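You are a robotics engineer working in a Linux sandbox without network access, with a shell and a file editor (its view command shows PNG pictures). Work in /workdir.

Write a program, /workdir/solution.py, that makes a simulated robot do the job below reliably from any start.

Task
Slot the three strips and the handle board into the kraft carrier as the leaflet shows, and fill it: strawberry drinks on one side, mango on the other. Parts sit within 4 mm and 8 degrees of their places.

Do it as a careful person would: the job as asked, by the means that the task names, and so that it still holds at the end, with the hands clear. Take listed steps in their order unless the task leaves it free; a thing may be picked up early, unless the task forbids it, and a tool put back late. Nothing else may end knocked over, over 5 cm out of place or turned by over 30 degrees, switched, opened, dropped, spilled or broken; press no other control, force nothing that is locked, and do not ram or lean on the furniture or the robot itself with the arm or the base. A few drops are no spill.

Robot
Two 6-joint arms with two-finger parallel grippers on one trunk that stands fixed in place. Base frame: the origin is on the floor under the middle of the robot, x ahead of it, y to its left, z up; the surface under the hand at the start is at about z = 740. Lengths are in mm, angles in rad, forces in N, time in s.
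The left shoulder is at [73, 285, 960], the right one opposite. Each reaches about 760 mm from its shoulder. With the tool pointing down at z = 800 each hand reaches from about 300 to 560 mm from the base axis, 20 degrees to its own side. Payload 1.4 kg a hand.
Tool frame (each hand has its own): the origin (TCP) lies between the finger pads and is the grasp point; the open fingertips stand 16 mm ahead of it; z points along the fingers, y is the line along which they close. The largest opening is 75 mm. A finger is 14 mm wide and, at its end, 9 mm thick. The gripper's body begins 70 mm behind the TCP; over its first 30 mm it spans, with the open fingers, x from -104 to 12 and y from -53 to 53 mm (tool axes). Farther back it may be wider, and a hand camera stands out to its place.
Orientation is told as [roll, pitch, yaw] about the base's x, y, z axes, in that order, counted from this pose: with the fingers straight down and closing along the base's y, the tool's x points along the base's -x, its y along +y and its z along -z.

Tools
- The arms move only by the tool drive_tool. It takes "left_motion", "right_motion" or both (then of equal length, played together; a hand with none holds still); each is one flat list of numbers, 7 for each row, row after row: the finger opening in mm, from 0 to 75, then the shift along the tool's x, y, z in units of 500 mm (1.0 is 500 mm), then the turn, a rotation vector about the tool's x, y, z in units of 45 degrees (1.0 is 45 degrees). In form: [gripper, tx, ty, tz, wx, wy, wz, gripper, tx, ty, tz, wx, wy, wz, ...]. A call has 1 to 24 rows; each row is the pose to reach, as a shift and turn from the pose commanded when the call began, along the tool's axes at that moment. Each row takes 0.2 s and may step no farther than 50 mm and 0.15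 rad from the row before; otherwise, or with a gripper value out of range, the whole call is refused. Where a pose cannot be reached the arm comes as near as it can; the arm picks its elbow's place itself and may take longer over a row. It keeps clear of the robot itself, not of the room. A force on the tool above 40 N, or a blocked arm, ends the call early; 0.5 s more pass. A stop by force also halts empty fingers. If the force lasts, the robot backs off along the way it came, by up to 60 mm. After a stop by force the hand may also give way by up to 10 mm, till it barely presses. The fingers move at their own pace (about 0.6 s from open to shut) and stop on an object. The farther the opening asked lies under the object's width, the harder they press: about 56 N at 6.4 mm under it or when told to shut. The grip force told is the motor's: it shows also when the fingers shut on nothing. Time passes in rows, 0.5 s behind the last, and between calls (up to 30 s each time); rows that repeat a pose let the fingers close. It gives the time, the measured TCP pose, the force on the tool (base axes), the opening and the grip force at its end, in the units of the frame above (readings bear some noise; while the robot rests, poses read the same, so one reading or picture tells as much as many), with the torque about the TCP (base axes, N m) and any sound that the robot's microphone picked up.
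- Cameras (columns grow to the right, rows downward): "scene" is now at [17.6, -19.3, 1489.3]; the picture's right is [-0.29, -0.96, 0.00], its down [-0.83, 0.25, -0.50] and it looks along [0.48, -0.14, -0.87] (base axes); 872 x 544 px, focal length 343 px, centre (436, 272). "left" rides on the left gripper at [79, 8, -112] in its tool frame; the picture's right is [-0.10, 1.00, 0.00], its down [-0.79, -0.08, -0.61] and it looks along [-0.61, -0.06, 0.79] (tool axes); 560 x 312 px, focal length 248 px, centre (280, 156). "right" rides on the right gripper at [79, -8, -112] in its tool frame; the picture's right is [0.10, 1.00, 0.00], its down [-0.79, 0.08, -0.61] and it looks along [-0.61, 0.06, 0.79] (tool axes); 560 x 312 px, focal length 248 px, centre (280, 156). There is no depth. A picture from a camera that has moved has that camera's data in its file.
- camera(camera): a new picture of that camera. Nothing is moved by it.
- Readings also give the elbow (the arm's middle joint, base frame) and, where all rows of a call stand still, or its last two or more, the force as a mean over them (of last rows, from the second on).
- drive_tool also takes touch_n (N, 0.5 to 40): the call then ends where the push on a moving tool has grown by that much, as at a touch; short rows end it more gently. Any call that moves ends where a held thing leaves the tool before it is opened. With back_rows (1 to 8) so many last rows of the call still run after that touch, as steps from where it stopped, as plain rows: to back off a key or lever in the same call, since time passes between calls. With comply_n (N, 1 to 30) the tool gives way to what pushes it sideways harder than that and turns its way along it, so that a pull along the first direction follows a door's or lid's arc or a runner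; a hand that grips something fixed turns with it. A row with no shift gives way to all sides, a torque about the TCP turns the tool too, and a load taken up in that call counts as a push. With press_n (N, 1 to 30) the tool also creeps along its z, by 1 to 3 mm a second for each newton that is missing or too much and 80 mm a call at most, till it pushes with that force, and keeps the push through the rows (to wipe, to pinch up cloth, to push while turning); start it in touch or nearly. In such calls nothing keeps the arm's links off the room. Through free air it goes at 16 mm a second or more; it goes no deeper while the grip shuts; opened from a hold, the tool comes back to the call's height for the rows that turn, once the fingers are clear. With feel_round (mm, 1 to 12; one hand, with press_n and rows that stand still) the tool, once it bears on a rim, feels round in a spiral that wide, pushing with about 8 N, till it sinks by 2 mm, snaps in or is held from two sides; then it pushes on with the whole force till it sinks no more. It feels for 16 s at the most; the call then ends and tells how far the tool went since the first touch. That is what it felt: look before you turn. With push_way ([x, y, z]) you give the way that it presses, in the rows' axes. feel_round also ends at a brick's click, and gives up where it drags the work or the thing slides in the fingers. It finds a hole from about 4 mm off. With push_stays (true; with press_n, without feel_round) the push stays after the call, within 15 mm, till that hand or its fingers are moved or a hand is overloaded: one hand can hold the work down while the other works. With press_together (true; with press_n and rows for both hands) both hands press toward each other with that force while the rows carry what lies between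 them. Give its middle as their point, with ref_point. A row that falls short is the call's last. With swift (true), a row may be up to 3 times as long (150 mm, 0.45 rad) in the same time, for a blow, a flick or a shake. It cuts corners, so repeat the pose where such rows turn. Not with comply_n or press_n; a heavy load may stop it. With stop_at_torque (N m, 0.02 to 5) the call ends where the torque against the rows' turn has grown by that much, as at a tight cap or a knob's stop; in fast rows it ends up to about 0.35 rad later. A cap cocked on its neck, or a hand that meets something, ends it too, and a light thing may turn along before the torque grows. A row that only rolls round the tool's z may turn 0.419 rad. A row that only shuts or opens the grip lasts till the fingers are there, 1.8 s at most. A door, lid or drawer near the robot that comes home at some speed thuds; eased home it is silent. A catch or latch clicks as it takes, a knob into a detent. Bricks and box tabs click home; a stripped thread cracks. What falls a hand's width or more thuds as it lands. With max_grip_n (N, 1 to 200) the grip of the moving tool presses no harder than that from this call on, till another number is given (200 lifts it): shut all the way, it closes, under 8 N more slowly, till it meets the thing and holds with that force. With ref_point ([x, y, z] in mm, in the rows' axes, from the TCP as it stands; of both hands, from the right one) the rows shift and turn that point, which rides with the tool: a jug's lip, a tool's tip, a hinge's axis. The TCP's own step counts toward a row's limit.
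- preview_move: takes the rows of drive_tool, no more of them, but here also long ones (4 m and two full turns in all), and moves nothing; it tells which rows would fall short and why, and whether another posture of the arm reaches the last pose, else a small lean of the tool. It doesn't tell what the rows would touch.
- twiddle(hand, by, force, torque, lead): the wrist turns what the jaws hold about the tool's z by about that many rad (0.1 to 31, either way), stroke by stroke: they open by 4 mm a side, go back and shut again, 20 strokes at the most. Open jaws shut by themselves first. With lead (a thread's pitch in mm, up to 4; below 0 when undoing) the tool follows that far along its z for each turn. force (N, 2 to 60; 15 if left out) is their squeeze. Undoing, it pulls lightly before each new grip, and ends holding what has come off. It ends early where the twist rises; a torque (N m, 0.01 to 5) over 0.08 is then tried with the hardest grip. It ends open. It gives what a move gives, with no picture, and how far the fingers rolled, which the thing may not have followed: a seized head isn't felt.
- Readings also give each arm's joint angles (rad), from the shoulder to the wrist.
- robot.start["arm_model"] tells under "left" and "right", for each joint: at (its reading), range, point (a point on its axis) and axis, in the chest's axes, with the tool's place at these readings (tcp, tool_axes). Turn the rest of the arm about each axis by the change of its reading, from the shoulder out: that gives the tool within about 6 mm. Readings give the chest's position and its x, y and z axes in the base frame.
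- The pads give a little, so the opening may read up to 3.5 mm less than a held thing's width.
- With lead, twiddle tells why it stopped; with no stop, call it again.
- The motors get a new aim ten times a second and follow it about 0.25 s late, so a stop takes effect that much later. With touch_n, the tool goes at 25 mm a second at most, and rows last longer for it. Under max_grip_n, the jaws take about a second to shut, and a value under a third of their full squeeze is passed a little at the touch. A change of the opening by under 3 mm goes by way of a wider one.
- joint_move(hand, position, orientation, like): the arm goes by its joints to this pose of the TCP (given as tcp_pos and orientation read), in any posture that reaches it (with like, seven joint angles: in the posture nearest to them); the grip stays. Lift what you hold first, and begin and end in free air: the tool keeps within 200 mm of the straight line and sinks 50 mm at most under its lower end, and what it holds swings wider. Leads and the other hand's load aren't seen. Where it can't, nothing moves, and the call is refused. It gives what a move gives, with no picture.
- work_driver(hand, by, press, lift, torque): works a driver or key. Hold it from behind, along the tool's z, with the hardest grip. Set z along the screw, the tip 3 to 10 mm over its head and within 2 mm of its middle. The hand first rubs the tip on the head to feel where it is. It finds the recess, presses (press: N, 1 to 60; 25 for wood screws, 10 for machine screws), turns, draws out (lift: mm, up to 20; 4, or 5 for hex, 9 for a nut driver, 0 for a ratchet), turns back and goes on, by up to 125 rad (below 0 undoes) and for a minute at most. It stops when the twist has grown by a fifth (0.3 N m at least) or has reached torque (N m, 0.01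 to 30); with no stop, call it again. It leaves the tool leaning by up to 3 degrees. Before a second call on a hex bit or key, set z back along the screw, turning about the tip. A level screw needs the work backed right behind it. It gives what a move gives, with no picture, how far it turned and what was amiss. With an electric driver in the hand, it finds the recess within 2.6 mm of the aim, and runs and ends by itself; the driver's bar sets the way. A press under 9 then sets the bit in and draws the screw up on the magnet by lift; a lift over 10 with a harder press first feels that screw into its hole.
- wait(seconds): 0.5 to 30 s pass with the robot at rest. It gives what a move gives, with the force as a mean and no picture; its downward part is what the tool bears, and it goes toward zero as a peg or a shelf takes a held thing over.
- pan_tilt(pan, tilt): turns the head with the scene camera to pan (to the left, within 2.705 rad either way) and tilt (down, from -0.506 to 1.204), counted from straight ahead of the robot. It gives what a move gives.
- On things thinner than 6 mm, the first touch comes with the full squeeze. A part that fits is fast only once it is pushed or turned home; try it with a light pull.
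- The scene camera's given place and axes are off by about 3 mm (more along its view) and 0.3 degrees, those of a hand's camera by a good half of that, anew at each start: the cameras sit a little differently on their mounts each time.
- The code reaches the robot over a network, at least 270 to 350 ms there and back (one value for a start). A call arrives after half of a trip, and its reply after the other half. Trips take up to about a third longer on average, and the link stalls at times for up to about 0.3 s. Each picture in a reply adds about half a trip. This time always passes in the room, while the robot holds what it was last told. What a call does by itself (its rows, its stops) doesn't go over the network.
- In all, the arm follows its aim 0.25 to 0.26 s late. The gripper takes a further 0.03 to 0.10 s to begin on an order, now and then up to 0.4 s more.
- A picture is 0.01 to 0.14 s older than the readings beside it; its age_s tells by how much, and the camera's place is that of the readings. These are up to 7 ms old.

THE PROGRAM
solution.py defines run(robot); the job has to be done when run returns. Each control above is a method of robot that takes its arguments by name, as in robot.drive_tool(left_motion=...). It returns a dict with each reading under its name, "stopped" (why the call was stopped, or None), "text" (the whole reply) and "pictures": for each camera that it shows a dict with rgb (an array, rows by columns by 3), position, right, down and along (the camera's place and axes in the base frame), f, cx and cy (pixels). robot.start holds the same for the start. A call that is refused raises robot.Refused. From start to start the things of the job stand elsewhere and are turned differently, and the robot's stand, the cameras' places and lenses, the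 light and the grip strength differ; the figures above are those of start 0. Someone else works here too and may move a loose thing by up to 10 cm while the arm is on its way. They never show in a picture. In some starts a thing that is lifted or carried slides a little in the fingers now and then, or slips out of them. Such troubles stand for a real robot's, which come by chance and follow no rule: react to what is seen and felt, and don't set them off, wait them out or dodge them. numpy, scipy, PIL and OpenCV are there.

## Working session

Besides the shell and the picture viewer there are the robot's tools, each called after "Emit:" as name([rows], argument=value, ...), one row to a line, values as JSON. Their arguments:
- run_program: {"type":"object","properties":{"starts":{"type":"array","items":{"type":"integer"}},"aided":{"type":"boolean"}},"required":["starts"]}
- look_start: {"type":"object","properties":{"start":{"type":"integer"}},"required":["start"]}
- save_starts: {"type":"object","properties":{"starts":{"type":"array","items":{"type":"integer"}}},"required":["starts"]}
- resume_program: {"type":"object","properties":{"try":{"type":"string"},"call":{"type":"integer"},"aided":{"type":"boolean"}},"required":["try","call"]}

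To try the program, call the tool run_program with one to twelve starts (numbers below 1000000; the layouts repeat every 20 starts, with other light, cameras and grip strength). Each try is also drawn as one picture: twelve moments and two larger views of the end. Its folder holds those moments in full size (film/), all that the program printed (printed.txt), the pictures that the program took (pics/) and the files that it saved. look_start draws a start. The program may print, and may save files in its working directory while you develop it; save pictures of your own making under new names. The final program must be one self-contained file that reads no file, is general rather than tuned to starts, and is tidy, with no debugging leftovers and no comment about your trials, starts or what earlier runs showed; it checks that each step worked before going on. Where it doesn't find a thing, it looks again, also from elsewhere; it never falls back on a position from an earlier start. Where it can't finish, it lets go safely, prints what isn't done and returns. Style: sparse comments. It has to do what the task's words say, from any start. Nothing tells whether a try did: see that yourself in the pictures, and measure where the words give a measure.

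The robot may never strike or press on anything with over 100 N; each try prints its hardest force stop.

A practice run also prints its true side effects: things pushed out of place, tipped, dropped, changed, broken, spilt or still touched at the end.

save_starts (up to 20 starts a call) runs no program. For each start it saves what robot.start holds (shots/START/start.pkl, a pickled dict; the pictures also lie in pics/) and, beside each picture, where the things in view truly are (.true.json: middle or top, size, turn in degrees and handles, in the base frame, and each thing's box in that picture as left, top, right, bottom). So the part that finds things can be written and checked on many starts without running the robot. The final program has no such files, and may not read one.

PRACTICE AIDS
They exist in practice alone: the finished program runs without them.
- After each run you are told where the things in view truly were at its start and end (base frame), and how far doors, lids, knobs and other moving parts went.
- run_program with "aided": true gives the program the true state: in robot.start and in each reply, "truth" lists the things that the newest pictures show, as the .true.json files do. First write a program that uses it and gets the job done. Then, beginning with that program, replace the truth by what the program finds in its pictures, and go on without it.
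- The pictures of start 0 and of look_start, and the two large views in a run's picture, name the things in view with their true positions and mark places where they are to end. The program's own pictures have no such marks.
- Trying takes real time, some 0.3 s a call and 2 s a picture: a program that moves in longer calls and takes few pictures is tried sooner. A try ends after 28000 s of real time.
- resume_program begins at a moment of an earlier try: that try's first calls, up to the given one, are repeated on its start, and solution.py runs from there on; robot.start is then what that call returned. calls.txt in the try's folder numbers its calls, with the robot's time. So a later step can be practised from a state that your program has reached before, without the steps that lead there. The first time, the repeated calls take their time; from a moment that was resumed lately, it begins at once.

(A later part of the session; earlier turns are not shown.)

```bash
cd /workdir; cat src/find.py src/table.py
```

```text
def tints(view):
    """Maps of how much each pixel looks like a strawberry's pink, a mango's orange, brown card or wood, the table."""
    r, g, b = np.moveaxis(np.log(cv2.GaussianBlur(view.rgb, (0, 0), .6).astype(np.float32) + 12), 2, 0)
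    over = lambda v, low, high: np.clip((v - low) / (high - low), 0, 1)
    return {'strawberry': over(r - g, .4, .65) * over(b - g, -.02, .1),
            'mango': over(r - b, .85, 1.15) * over(g - b, .45, .65),
            'brown': over(r - g, 0, .08) * over(g - b, 0, .1),
            'table': over(g - r, .03, .12)}


def grid(low, high, spacing):
    return np.stack(np.meshgrid(*(np.arange(a, b + 1, spacing) for a, b in zip(low, high))), -1).reshape(-1, 2)


def lookup(view, image, P):
    """The image's values where the points show, zero where the robot or the picture's border hides them."""
    U = view.pixels(P)
    I = np.clip(np.rint(U), 0, view.size - 1).astype(int)
    return image[I[..., 1], I[..., 0]] * view.open_at(U)


def on_table(spots, height=0.0):
    return np.c_[spots, np.full(len(spots), TABLE + height)]


def loose_root(shift=4.0, angle=3.0):
    return np.diag(sigmas(shift, shift, 2, .4, .4, angle))


def sweep(view, shape, spots, yaws, others=(), tries=6):
    """Tries a shape standing at every spot and heading; returns the best fits, the best first."""
    if not len(spots):
        return []
    maps, back, scores = view.slope_maps() * view.free, inverse(view.T), []
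    for yaw in yaws:
        T = flat(*spots.mean(0), yaw)
        eye = apply(inverse(T), view.T[:3, 3])
        mid, half = pieces(shape.edges(eye), np.linalg.norm(np.diff(shape.edges(eye), axis=1)[:, 0], axis=1) / shape.radius * 5)
        seen = ~shape.hides(eye, mid)
        mid, half = mid[seen] @ T[:3, :3].T @ back[:3, :3].T, half[seen] @ T[:3, :3].T @ back[:3, :3].T
        C = (apply(back, on_table(spots))[:, None] + mid).astype(np.float32)
        U = C[..., :2] / np.maximum(C[..., 2:], 1)
        t = half[:, :2] - U * half[:, 2:]
        kind = np.rint(np.arctan2(t[..., 0], -t[..., 1]) / np.pi * 12).astype(int) % 12
        I = np.clip(np.rint(U * view.f + view.c), 0, view.size - 1).astype(int)
        inside = ((I > 0) & (I < view.size - 1)).all(-1)
        scores.append((maps[kind, I[..., 1], I[..., 0]] * inside).mean(1))
    scores, fits = np.array(scores), []
    for _ in range(tries):
        k, i = np.unravel_index(scores.argmax(), scores.shape)
        scores[np.ix_(np.abs(wrap(yaws - yaws[k], np.pi)) < .15, np.linalg.norm(spots - spots[i], axis=1) < shape.radius / 8)] = -1
        T = flat(*spots[i], yaws[k])
        fits.append(refine(view, shape, T, T, loose_root(), others, (4, 3, 2)))
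    return sorted(fits, key=lambda fit: -fit.score)


def open_spots(view, low, high, spacing, others):
    """Spots on the table top that no leaflet hides and no other thing stands on."""
    spots = grid(low, high, spacing)
    green = cv2.morphologyEx((tints(view)['table'] > .5).astype(np.uint8), cv2.MORPH_OPEN, np.ones((5, 5)))
    if not green.any():
        return spots[:0]
    top = cv2.fillConvexPoly(np.zeros_like(green), cv2.convexHull(cv2.findNonZero(green)), 1)
    spots = spots[lookup(view, top, on_table(spots)) > 0]
    spots = spots[view.unhidden(on_table(spots, 30), [other for other in others if other[0] is LEAFLET])]
    for shape, T in others:
        if len(shape.slabs):
            spots = spots[gap(shape, T, on_table(spots, 10)) > 10]
    return spots


def find_brown(view, shape, low, high, others=()):
    """The carrier, the full rack or the full stand."""
    spots, brown = open_spots(view, low, high, 4.0, others), tints(view)['brown']
    width = np.abs(shape.lines[..., :2]).max((0, 1)).min() * .6
    around = np.c_[grid((-width, -width), (width, width), width), np.full(9, 18)]
    spots = spots[lookup(view, brown, on_table(spots)[:, None] + around).mean(1) > .7]
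    fits = sweep(view, shape, spots, np.radians(np.arange(-180, 0, 3.0)), others)
    return fits[0] if fits else Fit(np.eye(4))


def find_leaflets(view):
    found = []
    for low, high in ((-300, 300), (-900, -320)):
        fits = sweep(view, LEAFLET, grid((400, low), (720, high), 5.0), np.radians(np.arange(-100, -79, 1.5)), tries=4)
        found += [fit for fit in fits[:1] if fit.share > .4]
    return found


CAP_TOP = np.array([(0, 0, 84), (7, 0, 84), (-7, 0, 84), (0, 7, 84), (0, -7, 84)], float)


def find_bottles(view, low, high, others=()):
    """Standing bottles, as (flavour, fit), the surest first."""
    spots, colours, found = open_spots(view, low, high, 2.5, others), tints(view), []
    if not len(spots):
        return []
    base = on_table(spots)
    toward = unit((view.T[:3, 3] - base) * (1, 1, 0))
    for flavour in FLAVOURS:
        cap = lookup(view, colours[flavour], base[:, None] + CAP_TOP).mean(1)
        shoulder = lookup(view, colours[flavour], base + 17.5 * toward + Z * 63)
        label = lookup(view, cv2.blur(colours[flavour], (3, 3)), base + 19 * toward + Z * 46)
        score = cap - .3 * shoulder + .2 * label - (cap < .6)
        for _ in range(24):
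            i = score.argmax()
            if score[i] < .5:
                break
            score[np.linalg.norm(spots - spots[i], axis=1) < 12] = -1
            T = flat(*spots[i], 0)
            fit = refine(view, BOTTLE, T, T, loose_root(3, .01), others, (3, 2))
            if lookup(view, colours[flavour], apply(fit.T, CAP_TOP)).mean() > .6:
                found.append((flavour, fit))
    apart = []
    for flavour, fit in sorted(found, key=lambda f: -f[1].score):
        if all(np.linalg.norm(fit.T[:2, 3] - other.T[:2, 3]) > 33 for _, other in apart):
            apart.append((flavour, fit))
    return apart


class Station:
    """The robot and the things on its table: looking at them, and moving between them."""
    MARGIN = 18.0
    CLUTTER = TABLE + 88
    TRUNK = Shape([], [np.zeros((1, 2, 3))], [slab(110, 110, 1600, rounded=55)])

    def __init__(self, robot):
        self.robot, self.belief, self.things = robot, Belief(), []
        self.arms = [Arm(robot, self.belief, hand) for hand in ('left', 'right')]
        self.head, self.head_given = Body(self.belief), camera_pose(robot.start['pictures']['scene'])
        self.head.put(self.head_given, sigmas(3, 3, 4, .35, .35, .35))
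        self.random = np.random.default_rng(0)

    def thing(self, shape):
        self.things.append(Body(self.belief, shape))
        return self.things[-1]

    def other(self, arm):
        return self.arms[arm is self.arms[0]]

    def standing(self, but=()):
        return [(thing.shape, thing.T) for thing in self.things if thing.known and thing not in but]

    def look(self, arm=None, masked=True):
        name = arm.hand if arm else 'scene'
        pic = self.robot.camera(camera=name)['pictures'][name]
        if arm:
            arm.note_pose(camera_pose(pic) @ inverse(arm.mount))
        else:
            self.head.local = camera_pose(pic) @ inverse(self.head_given) @ self.head.local
            self.head_given = camera_pose(pic)
        view = View(pic, arm.camera if arm else self.head)
        if masked:
            self.mask(view)
        return view

    def mask(self, view):
        view.T = view.camera.T
        for arm in self.arms:
            balls = () if view.camera is arm.camera else np.delete(arm.bulk(arm.q)[0], np.s_[11:-4], 0)
            view.cover([apply(arm.T, hull) for hull in hand_hulls(arm.width)], balls)

    def doubt(self, body, other):
        J = body.against(other)
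        return J @ self.belief.P @ J.T

    def measure(self, view, body, need=.42, shape=None):
        """Fits the body to the picture and learns from it; returns whether it was seen there."""
        shape = shape or body.shape
        hidden_by = [body] + [thing for thing in self.things if thing.parent is body and shape is not body.shape]
        about = carry(pose(-shape.middle))
        for rough in (True, False):
            view.T, S = view.camera.T, self.doubt(body, view.camera)
            root = np.linalg.cholesky(S + np.diag(sigmas(.2, .2, .2, .1, .1, .1) ** 2))
            spread = np.diag(carry(pose(shape.middle)) @ S @ carry(pose(shape.middle)).T)
            distance = np.linalg.norm(apply(body.T, shape.middle) - view.T[:3, 3])
            blur = view.f / distance * np.sqrt(spread[:3].sum() / 2 + shape.radius ** 2 * spread[3:].sum() / 6)
            if rough and blur < 2.2:
                continue
            if rough:
                fit = search(view, shape, body.T, root, self.standing(hidden_by), int(min(3 * blur + 3, 48)))
            else:
                fit = refine(view, shape, body.T, body.T, root, self.standing(hidden_by))
            if fit.share < need or fit.count < 8:
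                return False
            floor = about * (sigmas(1, 1, 1, .5, .5, .5) if rough else sigmas(.15, .15, .2, .15, .15, .1) * max(1, distance / 250))
            self.belief.learn(body.against(view.camera), fit.info, fit.pull, floor @ floor.T)
        view.T = view.camera.T
        return True

    def clearance(self, arm, q, width=None, load=None, but=()):
        """For each posture, the room to the things, above all clutter, and to the other arm."""
        T, bulk = arm.chain.frames(q)[0], arm.bulk(q)
        balls = hand_balls(arm.grip if width is None else width)
        load = load or (arm.load and (arm.load.shape, arm.load.local))
        if load:
            balls = np.vstack([balls, carried(load[1][None], load[0].balls)[0]])
        balls = np.concatenate([carried(T, balls), bulk[:, 7:11]], 1)
        P, r = balls[..., :3].reshape(-1, 3), balls[..., 3].ravel()
        lowest = P[:, 2] - r
        room = lowest - TABLE
        for shape, at in self.standing([*but, arm.load]) + [(self.TRUNK, np.eye(4))]:
            near = np.abs(apply(inverse(at), P) - shape.box[0]) < shape.box[1] + r[:, None] + 30
            near = near[:, 0] & near[:, 1] & near[:, 2]
            room[near] = np.minimum(room[near], gap(shape, at, P[near]) - r[near])
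        apart = lambda a, b: (np.linalg.norm(a[:, :, None, :3] - b[:, None, :, :3], axis=-1)
                              - a[:, :, None, 3] - b[:, None, :, 3]).min((1, 2))
        other = self.other(arm)
        arms = np.minimum(apart(bulk[:, 3:], other.bulk(other.q)) - 12, apart(bulk[:, 11:], bulk[:, :3]) + 15)
        return np.c_[np.minimum(room.reshape(len(T), -1).min(1), 30), lowest.reshape(len(T), -1).min(1) - self.CLUTTER, arms]

    def route(self, arm, goal):
        """Joint angles on a free way to the posture goal, or None."""
        ends = np.array([arm.q, goal])
        poses, at_ends = arm.chain.frames(ends)[0], self.clearance(arm, ends)

        def slack(q):
            away = np.linalg.norm(arm.chain.frames(q)[0][:, None, :3, 3] - poses[:, :3, 3], axis=2)
            need = np.minimum((at_ends - 1.5 + .3 * away[..., None]).min(1), self.MARGIN)
            return (self.clearance(arm, q) - need).min(1)

        def leg(a, b):
            return np.linspace(a, b, int(np.abs((b - a) * (1.5, 1.5, 1.2, 1, 1, .6)).max() / .045) + 2)[1:]

        if slack(leg(*ends)).min() >= 0:
            return ends
        lifted, room = arm.solve(np.array([raised(T, h) for T in poses for h in (25, 50, 80, 120)]))
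        around = ends[0] + self.random.random((240, 1)).round(1) * (ends[1] - ends[0])
        around[:120] = np.repeat(ends, 60, 0)
        around += self.random.normal(size=around.shape) * (.1, .2, .2, .2, .05, .05) * self.random.uniform(.2, 1.5, (240, 1))
        around = np.clip(around, arm.chain.low + .1, arm.chain.high - .1)
        nodes = np.vstack([lifted[room > .02], around[around[:, 2] > .45]])
        nodes = np.vstack([ends, nodes[slack(nodes) > 1]])
        cost = np.linalg.norm((nodes[:, None] - nodes) * (1.5, 1.5, 1.2, .7, .7, .3), axis=2)
        queue, came = [(0, 0, 0, 0)], {}
        for _ in range(500):
            while queue and queue[0][2] in came:
                heapq.heappop(queue)
            if not queue:
                break
            _, spent, i, before = heapq.heappop(queue)
            if i and slack(leg(nodes[before], nodes[i])).min() < 0:
                continue
            came[i] = before
            if i == 1:
                way = [1]
                while way[0]:
                    way.insert(0, came[way[0]])
                return nodes[way]
            for j in range(len(nodes)):
                heapq.heappush(queue, (spent + cost[i, j] + 1.5 * cost[j, 1], spent + cost[i, j] + .05, j, i))
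        return None

    def travel(self, arm, goal):
        q, room = arm.solve(goal)
        if room[0] < 0:
            raise Trouble(f'the {arm.hand} hand cannot reach {goal[:3, 3].round()}')
        if self.clearance(arm, q)[0, 2] < self.MARGIN:
            self.park(self.other(arm))
        way = self.route(arm, q[0])
        if way is None and not self.parked(self.other(arm)) and goal is not arm.rest:
            self.park(self.other(arm))
            way = self.route(arm, q[0])
        if way is None:
            raise Trouble(f'the {arm.hand} arm finds no free way to {goal[:3, 3].round()}')
        rows = []
        for a, b in zip(way, way[1:]):
            t = np.linspace(0, 1, int(np.abs((b - a) * (1.4, 1.4, 1.2, 1, 1, .8)).max() / .085) + 3)[1:, None]
            rows.append(a + (b - a) * (.4 * t + .3 * (1 - np.cos(np.pi * t))))
        if not arm.follow(np.vstack(rows)):
            self.check_load(arm)
            raise Trouble(f'the {arm.hand} arm was stopped on its way')
        self.check_load(arm)

    def check_load(self, arm):
        if arm.load and not arm.holding(arm.load.shape):
            raise Trouble('a part slipped out of the fingers')

    def parked(self, arm):
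        return arm.miss(arm.rest) < 50

    def park(self, arm):
        if not self.parked(arm):
            self.travel(arm, arm.rest)

    def headroom(self, arm, T, low, high):
        """The greatest height between low and high up to which the hand can rise straight from T."""
        heights = np.linspace(low, high, 8)
        reachable = np.cumprod(arm.solve(np.array([raised(T, h) for h in heights]))[1] > .025)
        return heights[max(reachable.sum() - 1, 0)]

    def viewpoint(self, arm, points, worth, distances=(170, 320), margin=25.0):
        """A free pose from which the hand's camera sees the points, the best by worth(view)."""
        n, middle = 900, points.mean(0)
        draw = lambda low, high: self.random.uniform(low, high, n)
        bearing = np.arctan2(*(middle - arm.chain.points[0])[1::-1])
        poses = np.array([hand_pose((0, 0, 0), *angles) for angles in zip(bearing + draw(-1.5, 1.5), draw(-.1, .8), draw(-.35, .35))])
        poses[:100] = arm.T @ np.array([pose(R=turn(v)) for v in self.random.normal(size=(100, 3)) * .1])
        view = View(self.robot.start['pictures'][arm.hand], arm.camera)
        view.cover([apply(arm.T, hull) for hull in hand_hulls(arm.width)], rim=6)
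        view.T = arm.camera.local
        aims = view.T[:3, 3] + view.rays(np.c_[draw(90, 470), draw(50, 180)]) * draw(*distances)[:, None]
        poses[:, :3, 3] = middle - (poses[:, :3, :3] @ aims[..., None])[..., 0]
        poses[0] = arm.T
        U = view.pixels((points - poses[:, None, :3, 3]) @ poses[:, :3, :3])
        poses = poses[(view.open_at(U).mean(1) > .7) & ((U > 8) & (U < view.size - 8)).all((1, 2))]
        q, room = arm.solve(poses)
        poses, q = poses[room > .12], q[room > .12]
        if len(q):
            poses = poses[(self.clearance(arm, q) > (margin, 20, self.MARGIN + 4)).all(1)]
        best = None
        for T in poses[:60]:
            view.T, view.free = T @ arm.camera.local, np.ones_like(view.free)
            other = self.other(arm)
            view.cover([apply(at, hull) for at, width in ((T, arm.width), (other.T, other.width))
                        for hull in hand_hulls(width)], np.delete(other.bulk(other.q)[0], np.s_[11:-4], 0))
            value = worth(view) + .4 * (arm.miss(T) < 1)
            if best is None or value > best[0]:
                best = value, T

    def sharpness(self, view, body):
        """How well a picture from there would fix the body's pose: minus the log of the doubt that would be left."""
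        mid, half = view.marks(body.shape, body.T, self.standing([body]), 10.0)
        J = view.jacobian(body.T, mid - 0, view.normals(body.T, mid, half)[2]) @ carry(pose(-body.shape.middle))
        J = J / np.repeat([1, body.shape.radius / 2], 3)
        return -np.log(np.trace(np.linalg.inv(J.T @ J + np.eye(6) / 9)))
```

```bash
cd /workdir; cat src/job.py dev/harness.py dev/e6.py dev/load.py dev/tools.py dev/ov.py dev/p1.py
```

```text
ON_TABLE = sigmas(8, 8, .2, .1, .1, 4)
NUDGED = sigmas(1, 1, 0, 0, 0, .6)
NEAR, FAR = (150, -520), (720, 350)


class Job(Station):
    def __init__(self, robot):
        super().__init__(robot)
        self.carrier, self.rack, self.stand = self.thing(CARRIER), self.thing(RACK), self.thing(STAND)
        self.leaflets = [self.thing(LEAFLET) for _ in range(2)]
        self.strips, self.board = [self.thing(STRIP) for _ in range(3)], self.thing(BOARD)
        self.bottles = {flavour: [self.thing(BOTTLE) for _ in range(4)] for flavour in FLAVOURS}

    def set_down(self, body, fit):
        body.put(flat(*fit.T[:2, 3], yaw_of(fit.T)), ON_TABLE * ((1, 1, 1, 1, 1, .01) if body.shape is BOTTLE else 1))

    def survey(self):
        for arm in self.arms:
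            self.park(arm)
        view = self.look()
        for leaflet, fit in zip(self.leaflets, find_leaflets(view)):
            self.set_down(leaflet, fit)
        for body, shape in ((self.carrier, CARRIER), (self.rack, FULL_RACK), (self.stand, FULL_STAND)):
            self.set_down(body, find_brown(view, shape, NEAR, FAR, self.standing()))
            if not self.measure(view, body, .35, shape):
                raise Trouble('not found')
        for strip, T in zip(self.strips, RACKED):
            strip.put(T, sigmas(1.5, .3, .2, 1.5, .2, .3), self.rack)
        self.board.put(pose(Z * FLOOR), sigmas(1.5, .3, .2, 1.5, .2, .2), self.stand)
        found = find_bottles(view, NEAR, FAR, self.standing())
        for flavour, bottles in self.bottles.items():
            for bottle, fit in zip(bottles, [fit for kind, fit in found if kind == flavour and fit.share > .55]):
                self.set_down(bottle, fit)
                self.measure(view, bottle)

    def calibrate(self, arm):
        """Finds the hand's camera on its mount from the fingers, and the joints' errors from the carrier."""
        corners = apply(self.carrier.T, np.c_[rectangle(178, 91), np.full(4, RIM)])
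        self.park(self.other(arm))
        self.travel(arm, self.viewpoint(arm, corners, lambda view: self.sharpness(view, self.carrier), (270, 380), 29))
        view = self.look(arm, masked=False)
        self.measure(view, arm.fingers, shape=finger_shape(arm.width))
        self.mask(view)
        self.measure(view, self.carrier)
        self.take_in(view)

    def take_in(self, view, but=()):
        """Measures whatever else the picture shows well."""
        for thing in self.things:
            if thing.known and thing.shape is not LEAFLET and thing not in but and thing is not self.carrier:
                U = view.pixels(apply(thing.T, thing.shape.middle))
                if view.open_at(U) and np.linalg.norm(thing.T[:3, 3] - view.T[:3, 3]) < 420:
                    self.measure(view, thing, .55)

    def rate(self, arm, poses, width, but=()):
        """For each group of poses: the room to the joints' limits, and to the things round the first pose."""
        poses = np.array(poses)
        q, room = arm.solve(poses.reshape(-1, 4, 4))
        room, free = room.reshape(poses.shape[:2]).min(1), np.full(len(poses), -9.0)
        if (room > 0).any():
            free[room > 0] = self.clearance(arm, q[::poses.shape[1]][room > 0], width, but=but)[:, 0]
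        return room, free

    def plan_card(self, card, seats):
        """The hand, its pose on the card, and which of the seats to take it to."""
        height, places = (51, (10,)) if card.shape is STRIP else (106, (-35, -18, 0, 15))
        grips, dislike = [], []
        for flip in (0, np.pi):
            for tilt in range(-10, 46, 5):
                for along in places:
                    grips.append(pose(R=turn(Z * flip)) @ hand_pose((along, 0, height), 0, np.radians(tilt)))
                    dislike.append(abs(tilt - 12) / 10 + abs(along) / 25)
        options = []
        for arm in self.arms:
            worth = lambda room, free: np.where((room > .02) & (free > 1), 25 * np.minimum(room, .2) + .4 * np.minimum(free, 10), -99)
            pick = worth(*self.rate(arm, [[card.T @ G, raised(card.T @ G, 30)] for G in grips], 22, [card]))
            for seat in seats:
                T = self.carrier.T @ seat
                place = worth(*self.rate(arm, [[T @ G, raised(T @ G, 65)] for G in grips], 12, [card, self.carrier, *self.strips]))
                total = pick + place - dislike
                options.append((total.max(), arm, grips[total.argmax()], seat))
        best = max(options, key=lambda option: option[0])
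        if best[0] < -50:
            raise Trouble('no hand reaches both a card and its place')
        return best[1:]

    def pick_card(self, arm, card, grip):
        holder = card.parent
        arm.grip = 22.0
        self.travel(arm, raised(card.T @ grip, self.headroom(arm, card.T @ grip, 30, 55)))
        for height in (20, 0):
            view = self.look(arm)
            self.measure(view, self.carrier)
            self.measure(view, holder)
            self.take_in(view, [holder])
            arm.settle(raised(card.T @ grip, height), 1.0)
        arm.jaws(0)
        self.take(arm, card)
        arm.slide(raised(arm.T, self.headroom(arm, arm.T, 25, 75)), 12)
        self.check_load(arm)

    def take(self, arm, part):
        """Notes that the part now rides in the fingers, squared up between their pads."""
        part.hand_to(arm)
        arm.load = part
        if part.shape is BOTTLE:
            part.loosen(sigmas(.7, .7, .5, 1.5, 1.5, 0), Z * 81)
        else:
            L = part.local
            normal = Y * np.sign(L[1, 1])
            R = turn(np.cross(L[:3, 1], normal)) @ L[:3, :3]
            pinch = inverse(L)[:3, 3] * (1, 0, 1)
            part.loosen(sigmas(.4, 20, .4, 20, .6, 20), pinch)
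            part.tie(arm, pose(-R @ pinch, R), sigmas(99, .15, 99, .25, 99, .25))
        arm.unsettle(.5)

    def watch(self, arm, part):
        """Brings the other hand to where its camera sees the part and the carrier from the side."""
        other = self.other(arm)
        points = np.vstack([apply(part.T, part.shape.lines[::5, 0]), apply(self.carrier.T, np.c_[rectangle(100, 80), np.full(4, RIM)])])
        T = self.viewpoint(other, points, lambda view: self.sharpness(view, part) + .5 * self.sharpness(view, self.carrier))
        if T is not None and other.miss(T) > 1:
            self.travel(other, T)
        return T is not None

    def sight(self, arm, part):
        view = self.look(arm)
        return self.measure(view, self.carrier) and self.measure(view, part, .35)

    def aim(self, part, seat, height):
        return raised(self.carrier.T @ seat, height) @ inverse(part.local)

    def off(self, part, seat):
        return unstep(inverse(self.carrier.T @ seat) @ part.T)

    def line_up(self, arm, part, seat, height):
        for _ in range(4):
            arm.settle(self.aim(part, seat, height), .5, point=part.local[:3, 3])
            self.sight(arm, part)
            d = self.off(part, seat)
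            if np.abs(d[:2]).max() < .45 and np.abs(d[3:]).max() < .012:
                break

    def lower(self, arm, part, seat, heights):
        """Lowers the part from stage to stage; returns whether nothing held it up."""
        for height in heights:
            arm.slide(self.aim(part, seat, height), 5, free=False)
            self.check_load(arm)
            if self.off(part, seat)[2] > max(height + 3, 1.8):
                return False
        return True

    def insert(self, arm, part, seat, stages, watched):
        hover = stages[0]
        self.travel(arm, self.aim(part, seat, hover + self.headroom(arm, self.aim(part, seat, hover), 5, 28)))
        self.sight(arm, part)
        arm.slide(self.aim(part, seat, hover + 6))
        if watched and self.watch(arm, part):
            self.sight(self.other(arm), part)
        for attempt in range(5):
            self.line_up(arm, part, seat, hover)
            done = self.lower(arm, part, seat, stages[1:])
            self.carrier.loosen(NUDGED)
            if done:
                return
            part.loosen(sigmas(.3, .1, .5, .2, 1, .2), inverse(part.local)[:3, 3])
            self.sight(arm, part)
            if watched:
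                self.sight(self.other(arm), part)
            arm.slide(raised(arm.T, hover - self.off(part, seat)[2]), 8, free=False)
        raise Trouble('a part would not go in')

    def release(self, arm, part, seat, opening, rise):
        arm.slide(arm.T, free=False)
        arm.jaws(opening)
        arm.load = None
        part.put(seat, sigmas(.6, .6, 1, 1, .7, .3) * ((1, 1, 1, 1, 1.4, .01) if part.shape is BOTTLE else (1, .4, 1, .7, 1, 1)), self.carrier)
        self.carrier.loosen(NUDGED)
        arm.unsettle(.5)
        arm.slide(raised(arm.T, self.headroom(arm, arm.T, *rise)), 12)
        return self.sight(arm, part)

    def move_card(self, card, seats, stages):
        arm, grip, seat = self.plan_card(card, seats)
        self.pick_card(arm, card, grip)
        self.sight_load(arm)
        self.insert(arm, card, seat, stages, True)
        self.release(arm, card, seat, 14, (30, 60))

    def sight_load(self, arm):
        self.measure(self.look(arm), arm.load, .35)

    def build(self):
        for strip, x in zip(self.strips, SLOTS_X):
            if strip.parent is not self.carrier:
                self.move_card(strip, [pose((x, 0, FLOOR), turn(Z * a)) for a in (np.pi / 2, -np.pi / 2)], (50, 40, 32, 12, -2))
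        if self.board.parent is not self.carrier:
            self.move_card(self.board, [pose(Z * FLOOR, turn(Z * a)) for a in (0, np.pi)], (58, 40, 30, 20, 10, -2))


import pickle, time, os, sys, traceback
np.set_printoptions(suppress=True, precision=1, linewidth=200)
LOG, PICS = open('trace.txt', 'w'), []
def say(*a): print(*a, file=LOG, flush=True)
def name(job, b):
    for k, v in vars(job).items():
        if v is b: return k
        if isinstance(v, list) and any(x is b for x in v) and k != 'things': return k[:-1] + str([x is b for x in v].index(True))
    for k, v in job.bottles.items():
        if b in v: return k[0] + str(v.index(b))
    return 'fingers'
def six(d): return '[%.2f %.2f %.2f | %.1f %.1f %.1f]' % (*d[:3], *np.degrees(d[3:]))
class Spy:
    def __init__(s, r): s.r, s.start, s.Refused, s.n, s.last = r, r.start, r.Refused, 0, None
    def __getattr__(s, k):
        def f(**a):
            o = getattr(s.r, k)(**a); s.n += 1; s.last = o
            if k == 'camera': s.pic = o
            elif o['stopped'] or 'out of reach' in o['text']:
                say('   !!', s.n, o['stopped'], [l for l in o['text'].split('\n') if 'reach' in l]); print('call', s.n, 'stopped:', o['stopped'])
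            return o
        return f
FITS = []
def spy(cls, fn, after):
    old = getattr(cls, fn)
    def f(*a, **k):
        r = old(*a, **k); after(r, *a, **k); return r
    setattr(cls, fn, f)
def before(cls, fn, pre):
    old = getattr(cls, fn)
    def f(*a, **k):
        pre(*a, **k); return old(*a, **k)
    setattr(cls, fn, f)
_refine, _search = refine, search
def refine(*a, **k):
    f = _refine(*a, **k); FITS.append(f); return f
def search(*a, **k):
    n = len(FITS); f = _search(*a, **k); del FITS[n:]; FITS.append(f); return f
def on_look(v, job, arm=None, **k):
    o = job.robot.pic; hand = arm.hand if arm else 'scene'
    v.entry = dict(pic=o['pictures'][hand], hand=hand, truth=o.get('truth'), call=job.robot.n); PICS.append(v.entry); snap(job, v)
    say(' look', len(PICS) - 1, hand, 'call', job.robot.n)
def snap(job, v):
    v.entry.update(T=v.camera.T, free=np.packbits(v.free), things=[(name(job, b), b.T) for b in job.things if b.known], arms=[(a.T, a.width) for a in job.arms])
_measure = Station.measure
def measure(job, v, b, *a, **k):
    FITS.clear(); T0 = inverse(v.camera.T) @ b.T; ok = _measure(job, v, b, *a, **k); snap(job, v)
    m = pose(b.shape.middle) if b.shape else np.eye(4)
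    say('    ', name(job, b), 'ok' if ok else 'FAIL', ' '.join('%.2f/%d' % (f.share, f.count) for f in FITS), six(unstep(inverse(T0 @ m) @ inverse(v.camera.T) @ b.T @ m)) if ok else '')
    return ok
Station.measure = measure
spy(Station, 'look', on_look)
spy(Station, 'travel', lambda r, j, arm, goal: say(' travel', arm.hand, goal[:3, 3], 'yaw %.0f tilt %.0f' % (np.degrees(np.arctan2(-goal[0, 1], goal[1, 1])), -np.degrees(np.arcsin(goal[2, 0]))), 'miss %.1f' % arm.miss(goal)))
spy(Arm, 'slide', lambda r, arm, goal, *a, **k: say('  slide', arm.hand, goal[:3, 3], 'err', arm.T[:3, 3] - goal[:3, 3], '%.1f°' % np.degrees(np.linalg.norm(unstep(inverse(goal) @ arm.T)[3:])), 'F', arm.robot.last[arm.hand + '_wrist_force'], 'w', arm.width))
spy(Arm, 'jaws', lambda r, arm, w, **k: say('  jaws', arm.hand, w, '->', arm.width))
spy(Job, 'off', lambda r, *a: say('   off', six(r)))
def checkpoint(job):
    r = job.robot
    for x in (job, *job.arms): x.robot = None
    shapes = [b.shape for b in job.things]
    for b in job.things: b.shape = [k for k in ('CARRIER', 'RACK', 'STAND', 'LEAFLET', 'STRIP', 'BOARD', 'BOTTLE') if globals()[k] is b.shape][0]
    class P(pickle.Pickler):
        def persistent_id(s, o): return o.__name__ if isinstance(o, type) and globals().get(o.__name__) is o and o.__module__.startswith('<') else None
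    P(open('state%d.pkl' % r.n, 'wb')).dump((job, r.start))
    for b, s in zip(job.things, shapes): b.shape = s
    for x in (job, *job.arms): x.robot = r
    say('CHECKPOINT', r.n, 'time', r.last and r.last.get('time'), 'cpu %.0f' % time.process_time())
def restore(path, robot):
    class U(pickle.Unpickler):
        def persistent_load(s, k): return globals()[k]
    job, robot.start = U(open(path, 'rb')).load()
    for b in job.things: b.shape = globals()[b.shape]
    for x in (job, *job.arms): x.robot = robot
    return job
def finish(job):
    for e in PICS: e['pic'] = dict(e['pic'], rgb=cv2.imencode('.png', e['pic']['rgb'][..., :3])[1])
    pickle.dump(PICS, open('pics.pkl', 'wb'))
    for a in job.arms: say(a.hand, 'offset', job.belief.x[a.offset] * 1e3, 'lash %.1f' % (job.belief.x[a.lash] * 1e3), 'band', a.band * 1e3)
before(Job,'move_card',lambda j,c,*a: (checkpoint(j),say('==== MOVE',name(j,c))))
def run(robot):
    job=Job(Spy(robot))
    try:
        job.survey()
        for arm in job.arms[::-1]: job.calibrate(arm)
        job.build(); checkpoint(job)
    finally: finish(job)
import os
for f in 'head geom chain vis shapes world arm find table job'.split():
    if os.path.exists(f'/workdir/src/{f}.py'): exec(compile(open(f'/workdir/src/{f}.py').read(),f,'exec'))
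exec(open('/workdir/dev/tools.py').read())
import sys,time,pickle,glob,json; sys.path.insert(0,'/workdir/dev')
from mont import mont
def rectify(view,T,xr,yr,sc=6,grid=10,gain=1.0):
    xs=np.arange(xr[0],xr[1],1/sc);ys=np.arange(yr[1],yr[0],-1/sc)
    P=np.stack([*np.meshgrid(xs,ys),np.zeros((len(ys),len(xs)))],-1)
    U=view.pixels(apply(T,P)).astype(np.float32)
    im=cv2.remap(view.rgb,U[...,0],U[...,1],cv2.INTER_CUBIC)
    im=np.clip(255*(im/255.)**(1/gain),0,255).astype(np.uint8)
    for x in np.arange(np.ceil(xr[0]/grid)*grid,xr[1],grid):
        cv2.putText(im,'%d'%x,(int((x-xr[0])*sc)-10,12),0,.4,(0,255,255))
        for y in np.arange(np.ceil(yr[0]/grid)*grid,yr[1],grid):
            cv2.drawMarker(im,(int(round((x-xr[0])*sc)),int(round((yr[1]-y)*sc))),(0,0,255),cv2.MARKER_CROSS,7)
            cv2.putText(im,'%d'%y,(2,int((yr[1]-y)*sc)+4),0,.4,(0,255,255))
    return im
def overlay(view,items,sc=3,gain=1.0,mask=False):
    im=cv2.resize(view.rgb,None,fx=sc,fy=sc,interpolation=cv2.INTER_CUBIC)
    im=np.clip(255*(im/255.)**(1/gain),0,255).astype(np.uint8)
    if mask:
        m=cv2.resize(view.free,None,fx=sc,fy=sc,interpolation=cv2.INTER_NEAREST); im[cv2.morphologyEx(m,cv2.MORPH_GRADIENT,np.ones((2,2)))>0]=(255,0,0)
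    for k,(shape,T) in enumerate(items):
        mid,half=view.marks(shape,T,[b for j,b in enumerate(items) if j!=k])
        for a,b in zip(view.pixels(apply(T,mid-half*.6)),view.pixels(apply(T,mid+half*.6))):
            cv2.line(im,tuple(np.int32(((a+.5)*sc-.5)*16)),tuple(np.int32(((b+.5)*sc-.5)*16)),(0,0,255) if shape is not CARRIER else (255,0,255),1,cv2.LINE_AA,4)
    return im
np.set_printoptions(suppress=True,precision=2,linewidth=170)
XZ=pose((0,0,0),turn(X*np.pi/2))
SH={'kraft drinks carrier':CARRIER,'cross strip':STRIP,'handle board':BOARD,'strawberry drink':BOTTLE,'mango drink':BOTTLE}
def truths(T):
    return [(SH[t['name']],flat(t['centre'][0],t['centre'][1],np.radians(t['yaw']),t['foot_top_z'][0])) for t in T if t['name'] in SH]
def shape_of(n):
    return CARRIER if n=='carrier' else RACK if n=='rack' else STAND if n=='stand' else BOARD if n=='board' else STRIP if n.startswith('strip') else LEAFLET if n.startswith('leaf') else BOTTLE
def pics(run):
    run=glob.glob('/workdir/runs/%03d_start*'%run)[0] if isinstance(run,int) else run
    return pickle.load(open(run+'/pics.pkl','rb'))
def view_of(e):
    p=dict(e['pic'],rgb=cv2.imdecode(e['pic']['rgb'],1)); v=View(p); v.T=e['T']; v.free=np.unpackbits(e['free'])[:v.free.size].reshape(v.free.shape); v.things=dict(e['things']); v.arms=e['arms']; v.hand=e['hand']
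    v.items=lambda but=():[(shape_of(n),T) for n,T in v.things.items() if n not in but]
    return v
exec(open('/workdir/dev/load.py').read())
P=pics(sys.argv[1] if '/' in sys.argv[1] else int(sys.argv[1])); sc=float(sys.argv[2]); ims=[]
for a in sys.argv[3:]:
    v=view_of(P[int(a.rstrip('r'))]); im=overlay(v,[] if a.endswith('r') else v.items(),sc*560/v.size[0] if v.hand=='scene' else sc,1.4,not a.endswith('r')); cv2.putText(im,a,(5,25),0,.8,(255,255,0),2); ims.append(im)
mont(ims,'/workdir/tmp/a.png',2 if len(ims)>1 and sc<2.2 else 1,1)
exec(open('dev/load.py').read())
class R: pass
def layout(s):
    r=R(); r.start=pickle.load(open(f'shots/{s}/start.pkl','rb')); j=Job(r)
    txt=open('tmp/all.txt').read().split('===== ')[s+1].split('\n')[1:]; n={}
    for l in txt:
        if '[' not in l: continue
        nm=l[:l.index('[')].strip(); c=eval(l[l.index('['):l.index(']')+1]); yaw=np.radians(float(l.split()[-2])); k=n[nm]=n.get(nm,-1)+1
        if nm=='kraft drinks carrier': j.carrier.put(flat(*c[:2],yaw),ON_TABLE)
        if nm=='cross strip':
            j.strips[k].put(flat(*c[:2],yaw,744),ON_TABLE)
            if k==1: j.rack.put(flat(*c[:2],yaw),ON_TABLE)
        if nm=='handle board': j.board.put(flat(*c[:2],yaw,744),ON_TABLE); j.stand.put(flat(*c[:2],yaw),ON_TABLE); j.leaflets[0].put(flat(c[0]+38,c[1]-130,yaw),ON_TABLE); j.leaflets[1].put(flat(c[0]+35,c[1]-680,yaw),ON_TABLE)
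        if nm.endswith('drink'): j.bottles[nm.split()[0]][k].put(flat(*c[:2],0),ON_TABLE)
    for a in j.arms: a.read=a.solve(a.rest)[0][0]
    return j
def desc(a,T): return '%s y%.0f t%.0f r%.2f'%(a.hand[0],np.degrees(np.arctan2(-T[0,1],T[1,1])),-np.degrees(np.arcsin(T[2,0])),a.solve(T)[1][0])
if __name__=='__main__':
  for s in range(20):
    j=layout(s); out=[]; t0=time.time()
    for c,seats in [(j.strips[k],[pose((x,0,FLOOR),turn(Z*a)) for a in (np.pi/2,-np.pi/2)]) for k,x in enumerate(SLOTS_X)]+[(j.board,[pose(Z*FLOOR,turn(Z*a)) for a in (0,np.pi)])]:
        try:
            a,G,seat=j.plan_card(c,seats); out.append(desc(a,c.T@G)+'>'+desc(a,j.carrier.T@seat@G)[2:]+(' a%.0f'%G[0,3] if c is j.board else '')); c.put(seat,ON_TABLE,j.carrier)
        except Trouble as e: out.append('NONE')
    print(s,' | '.join(out),'%.1f'%(time.time()-t0))
```

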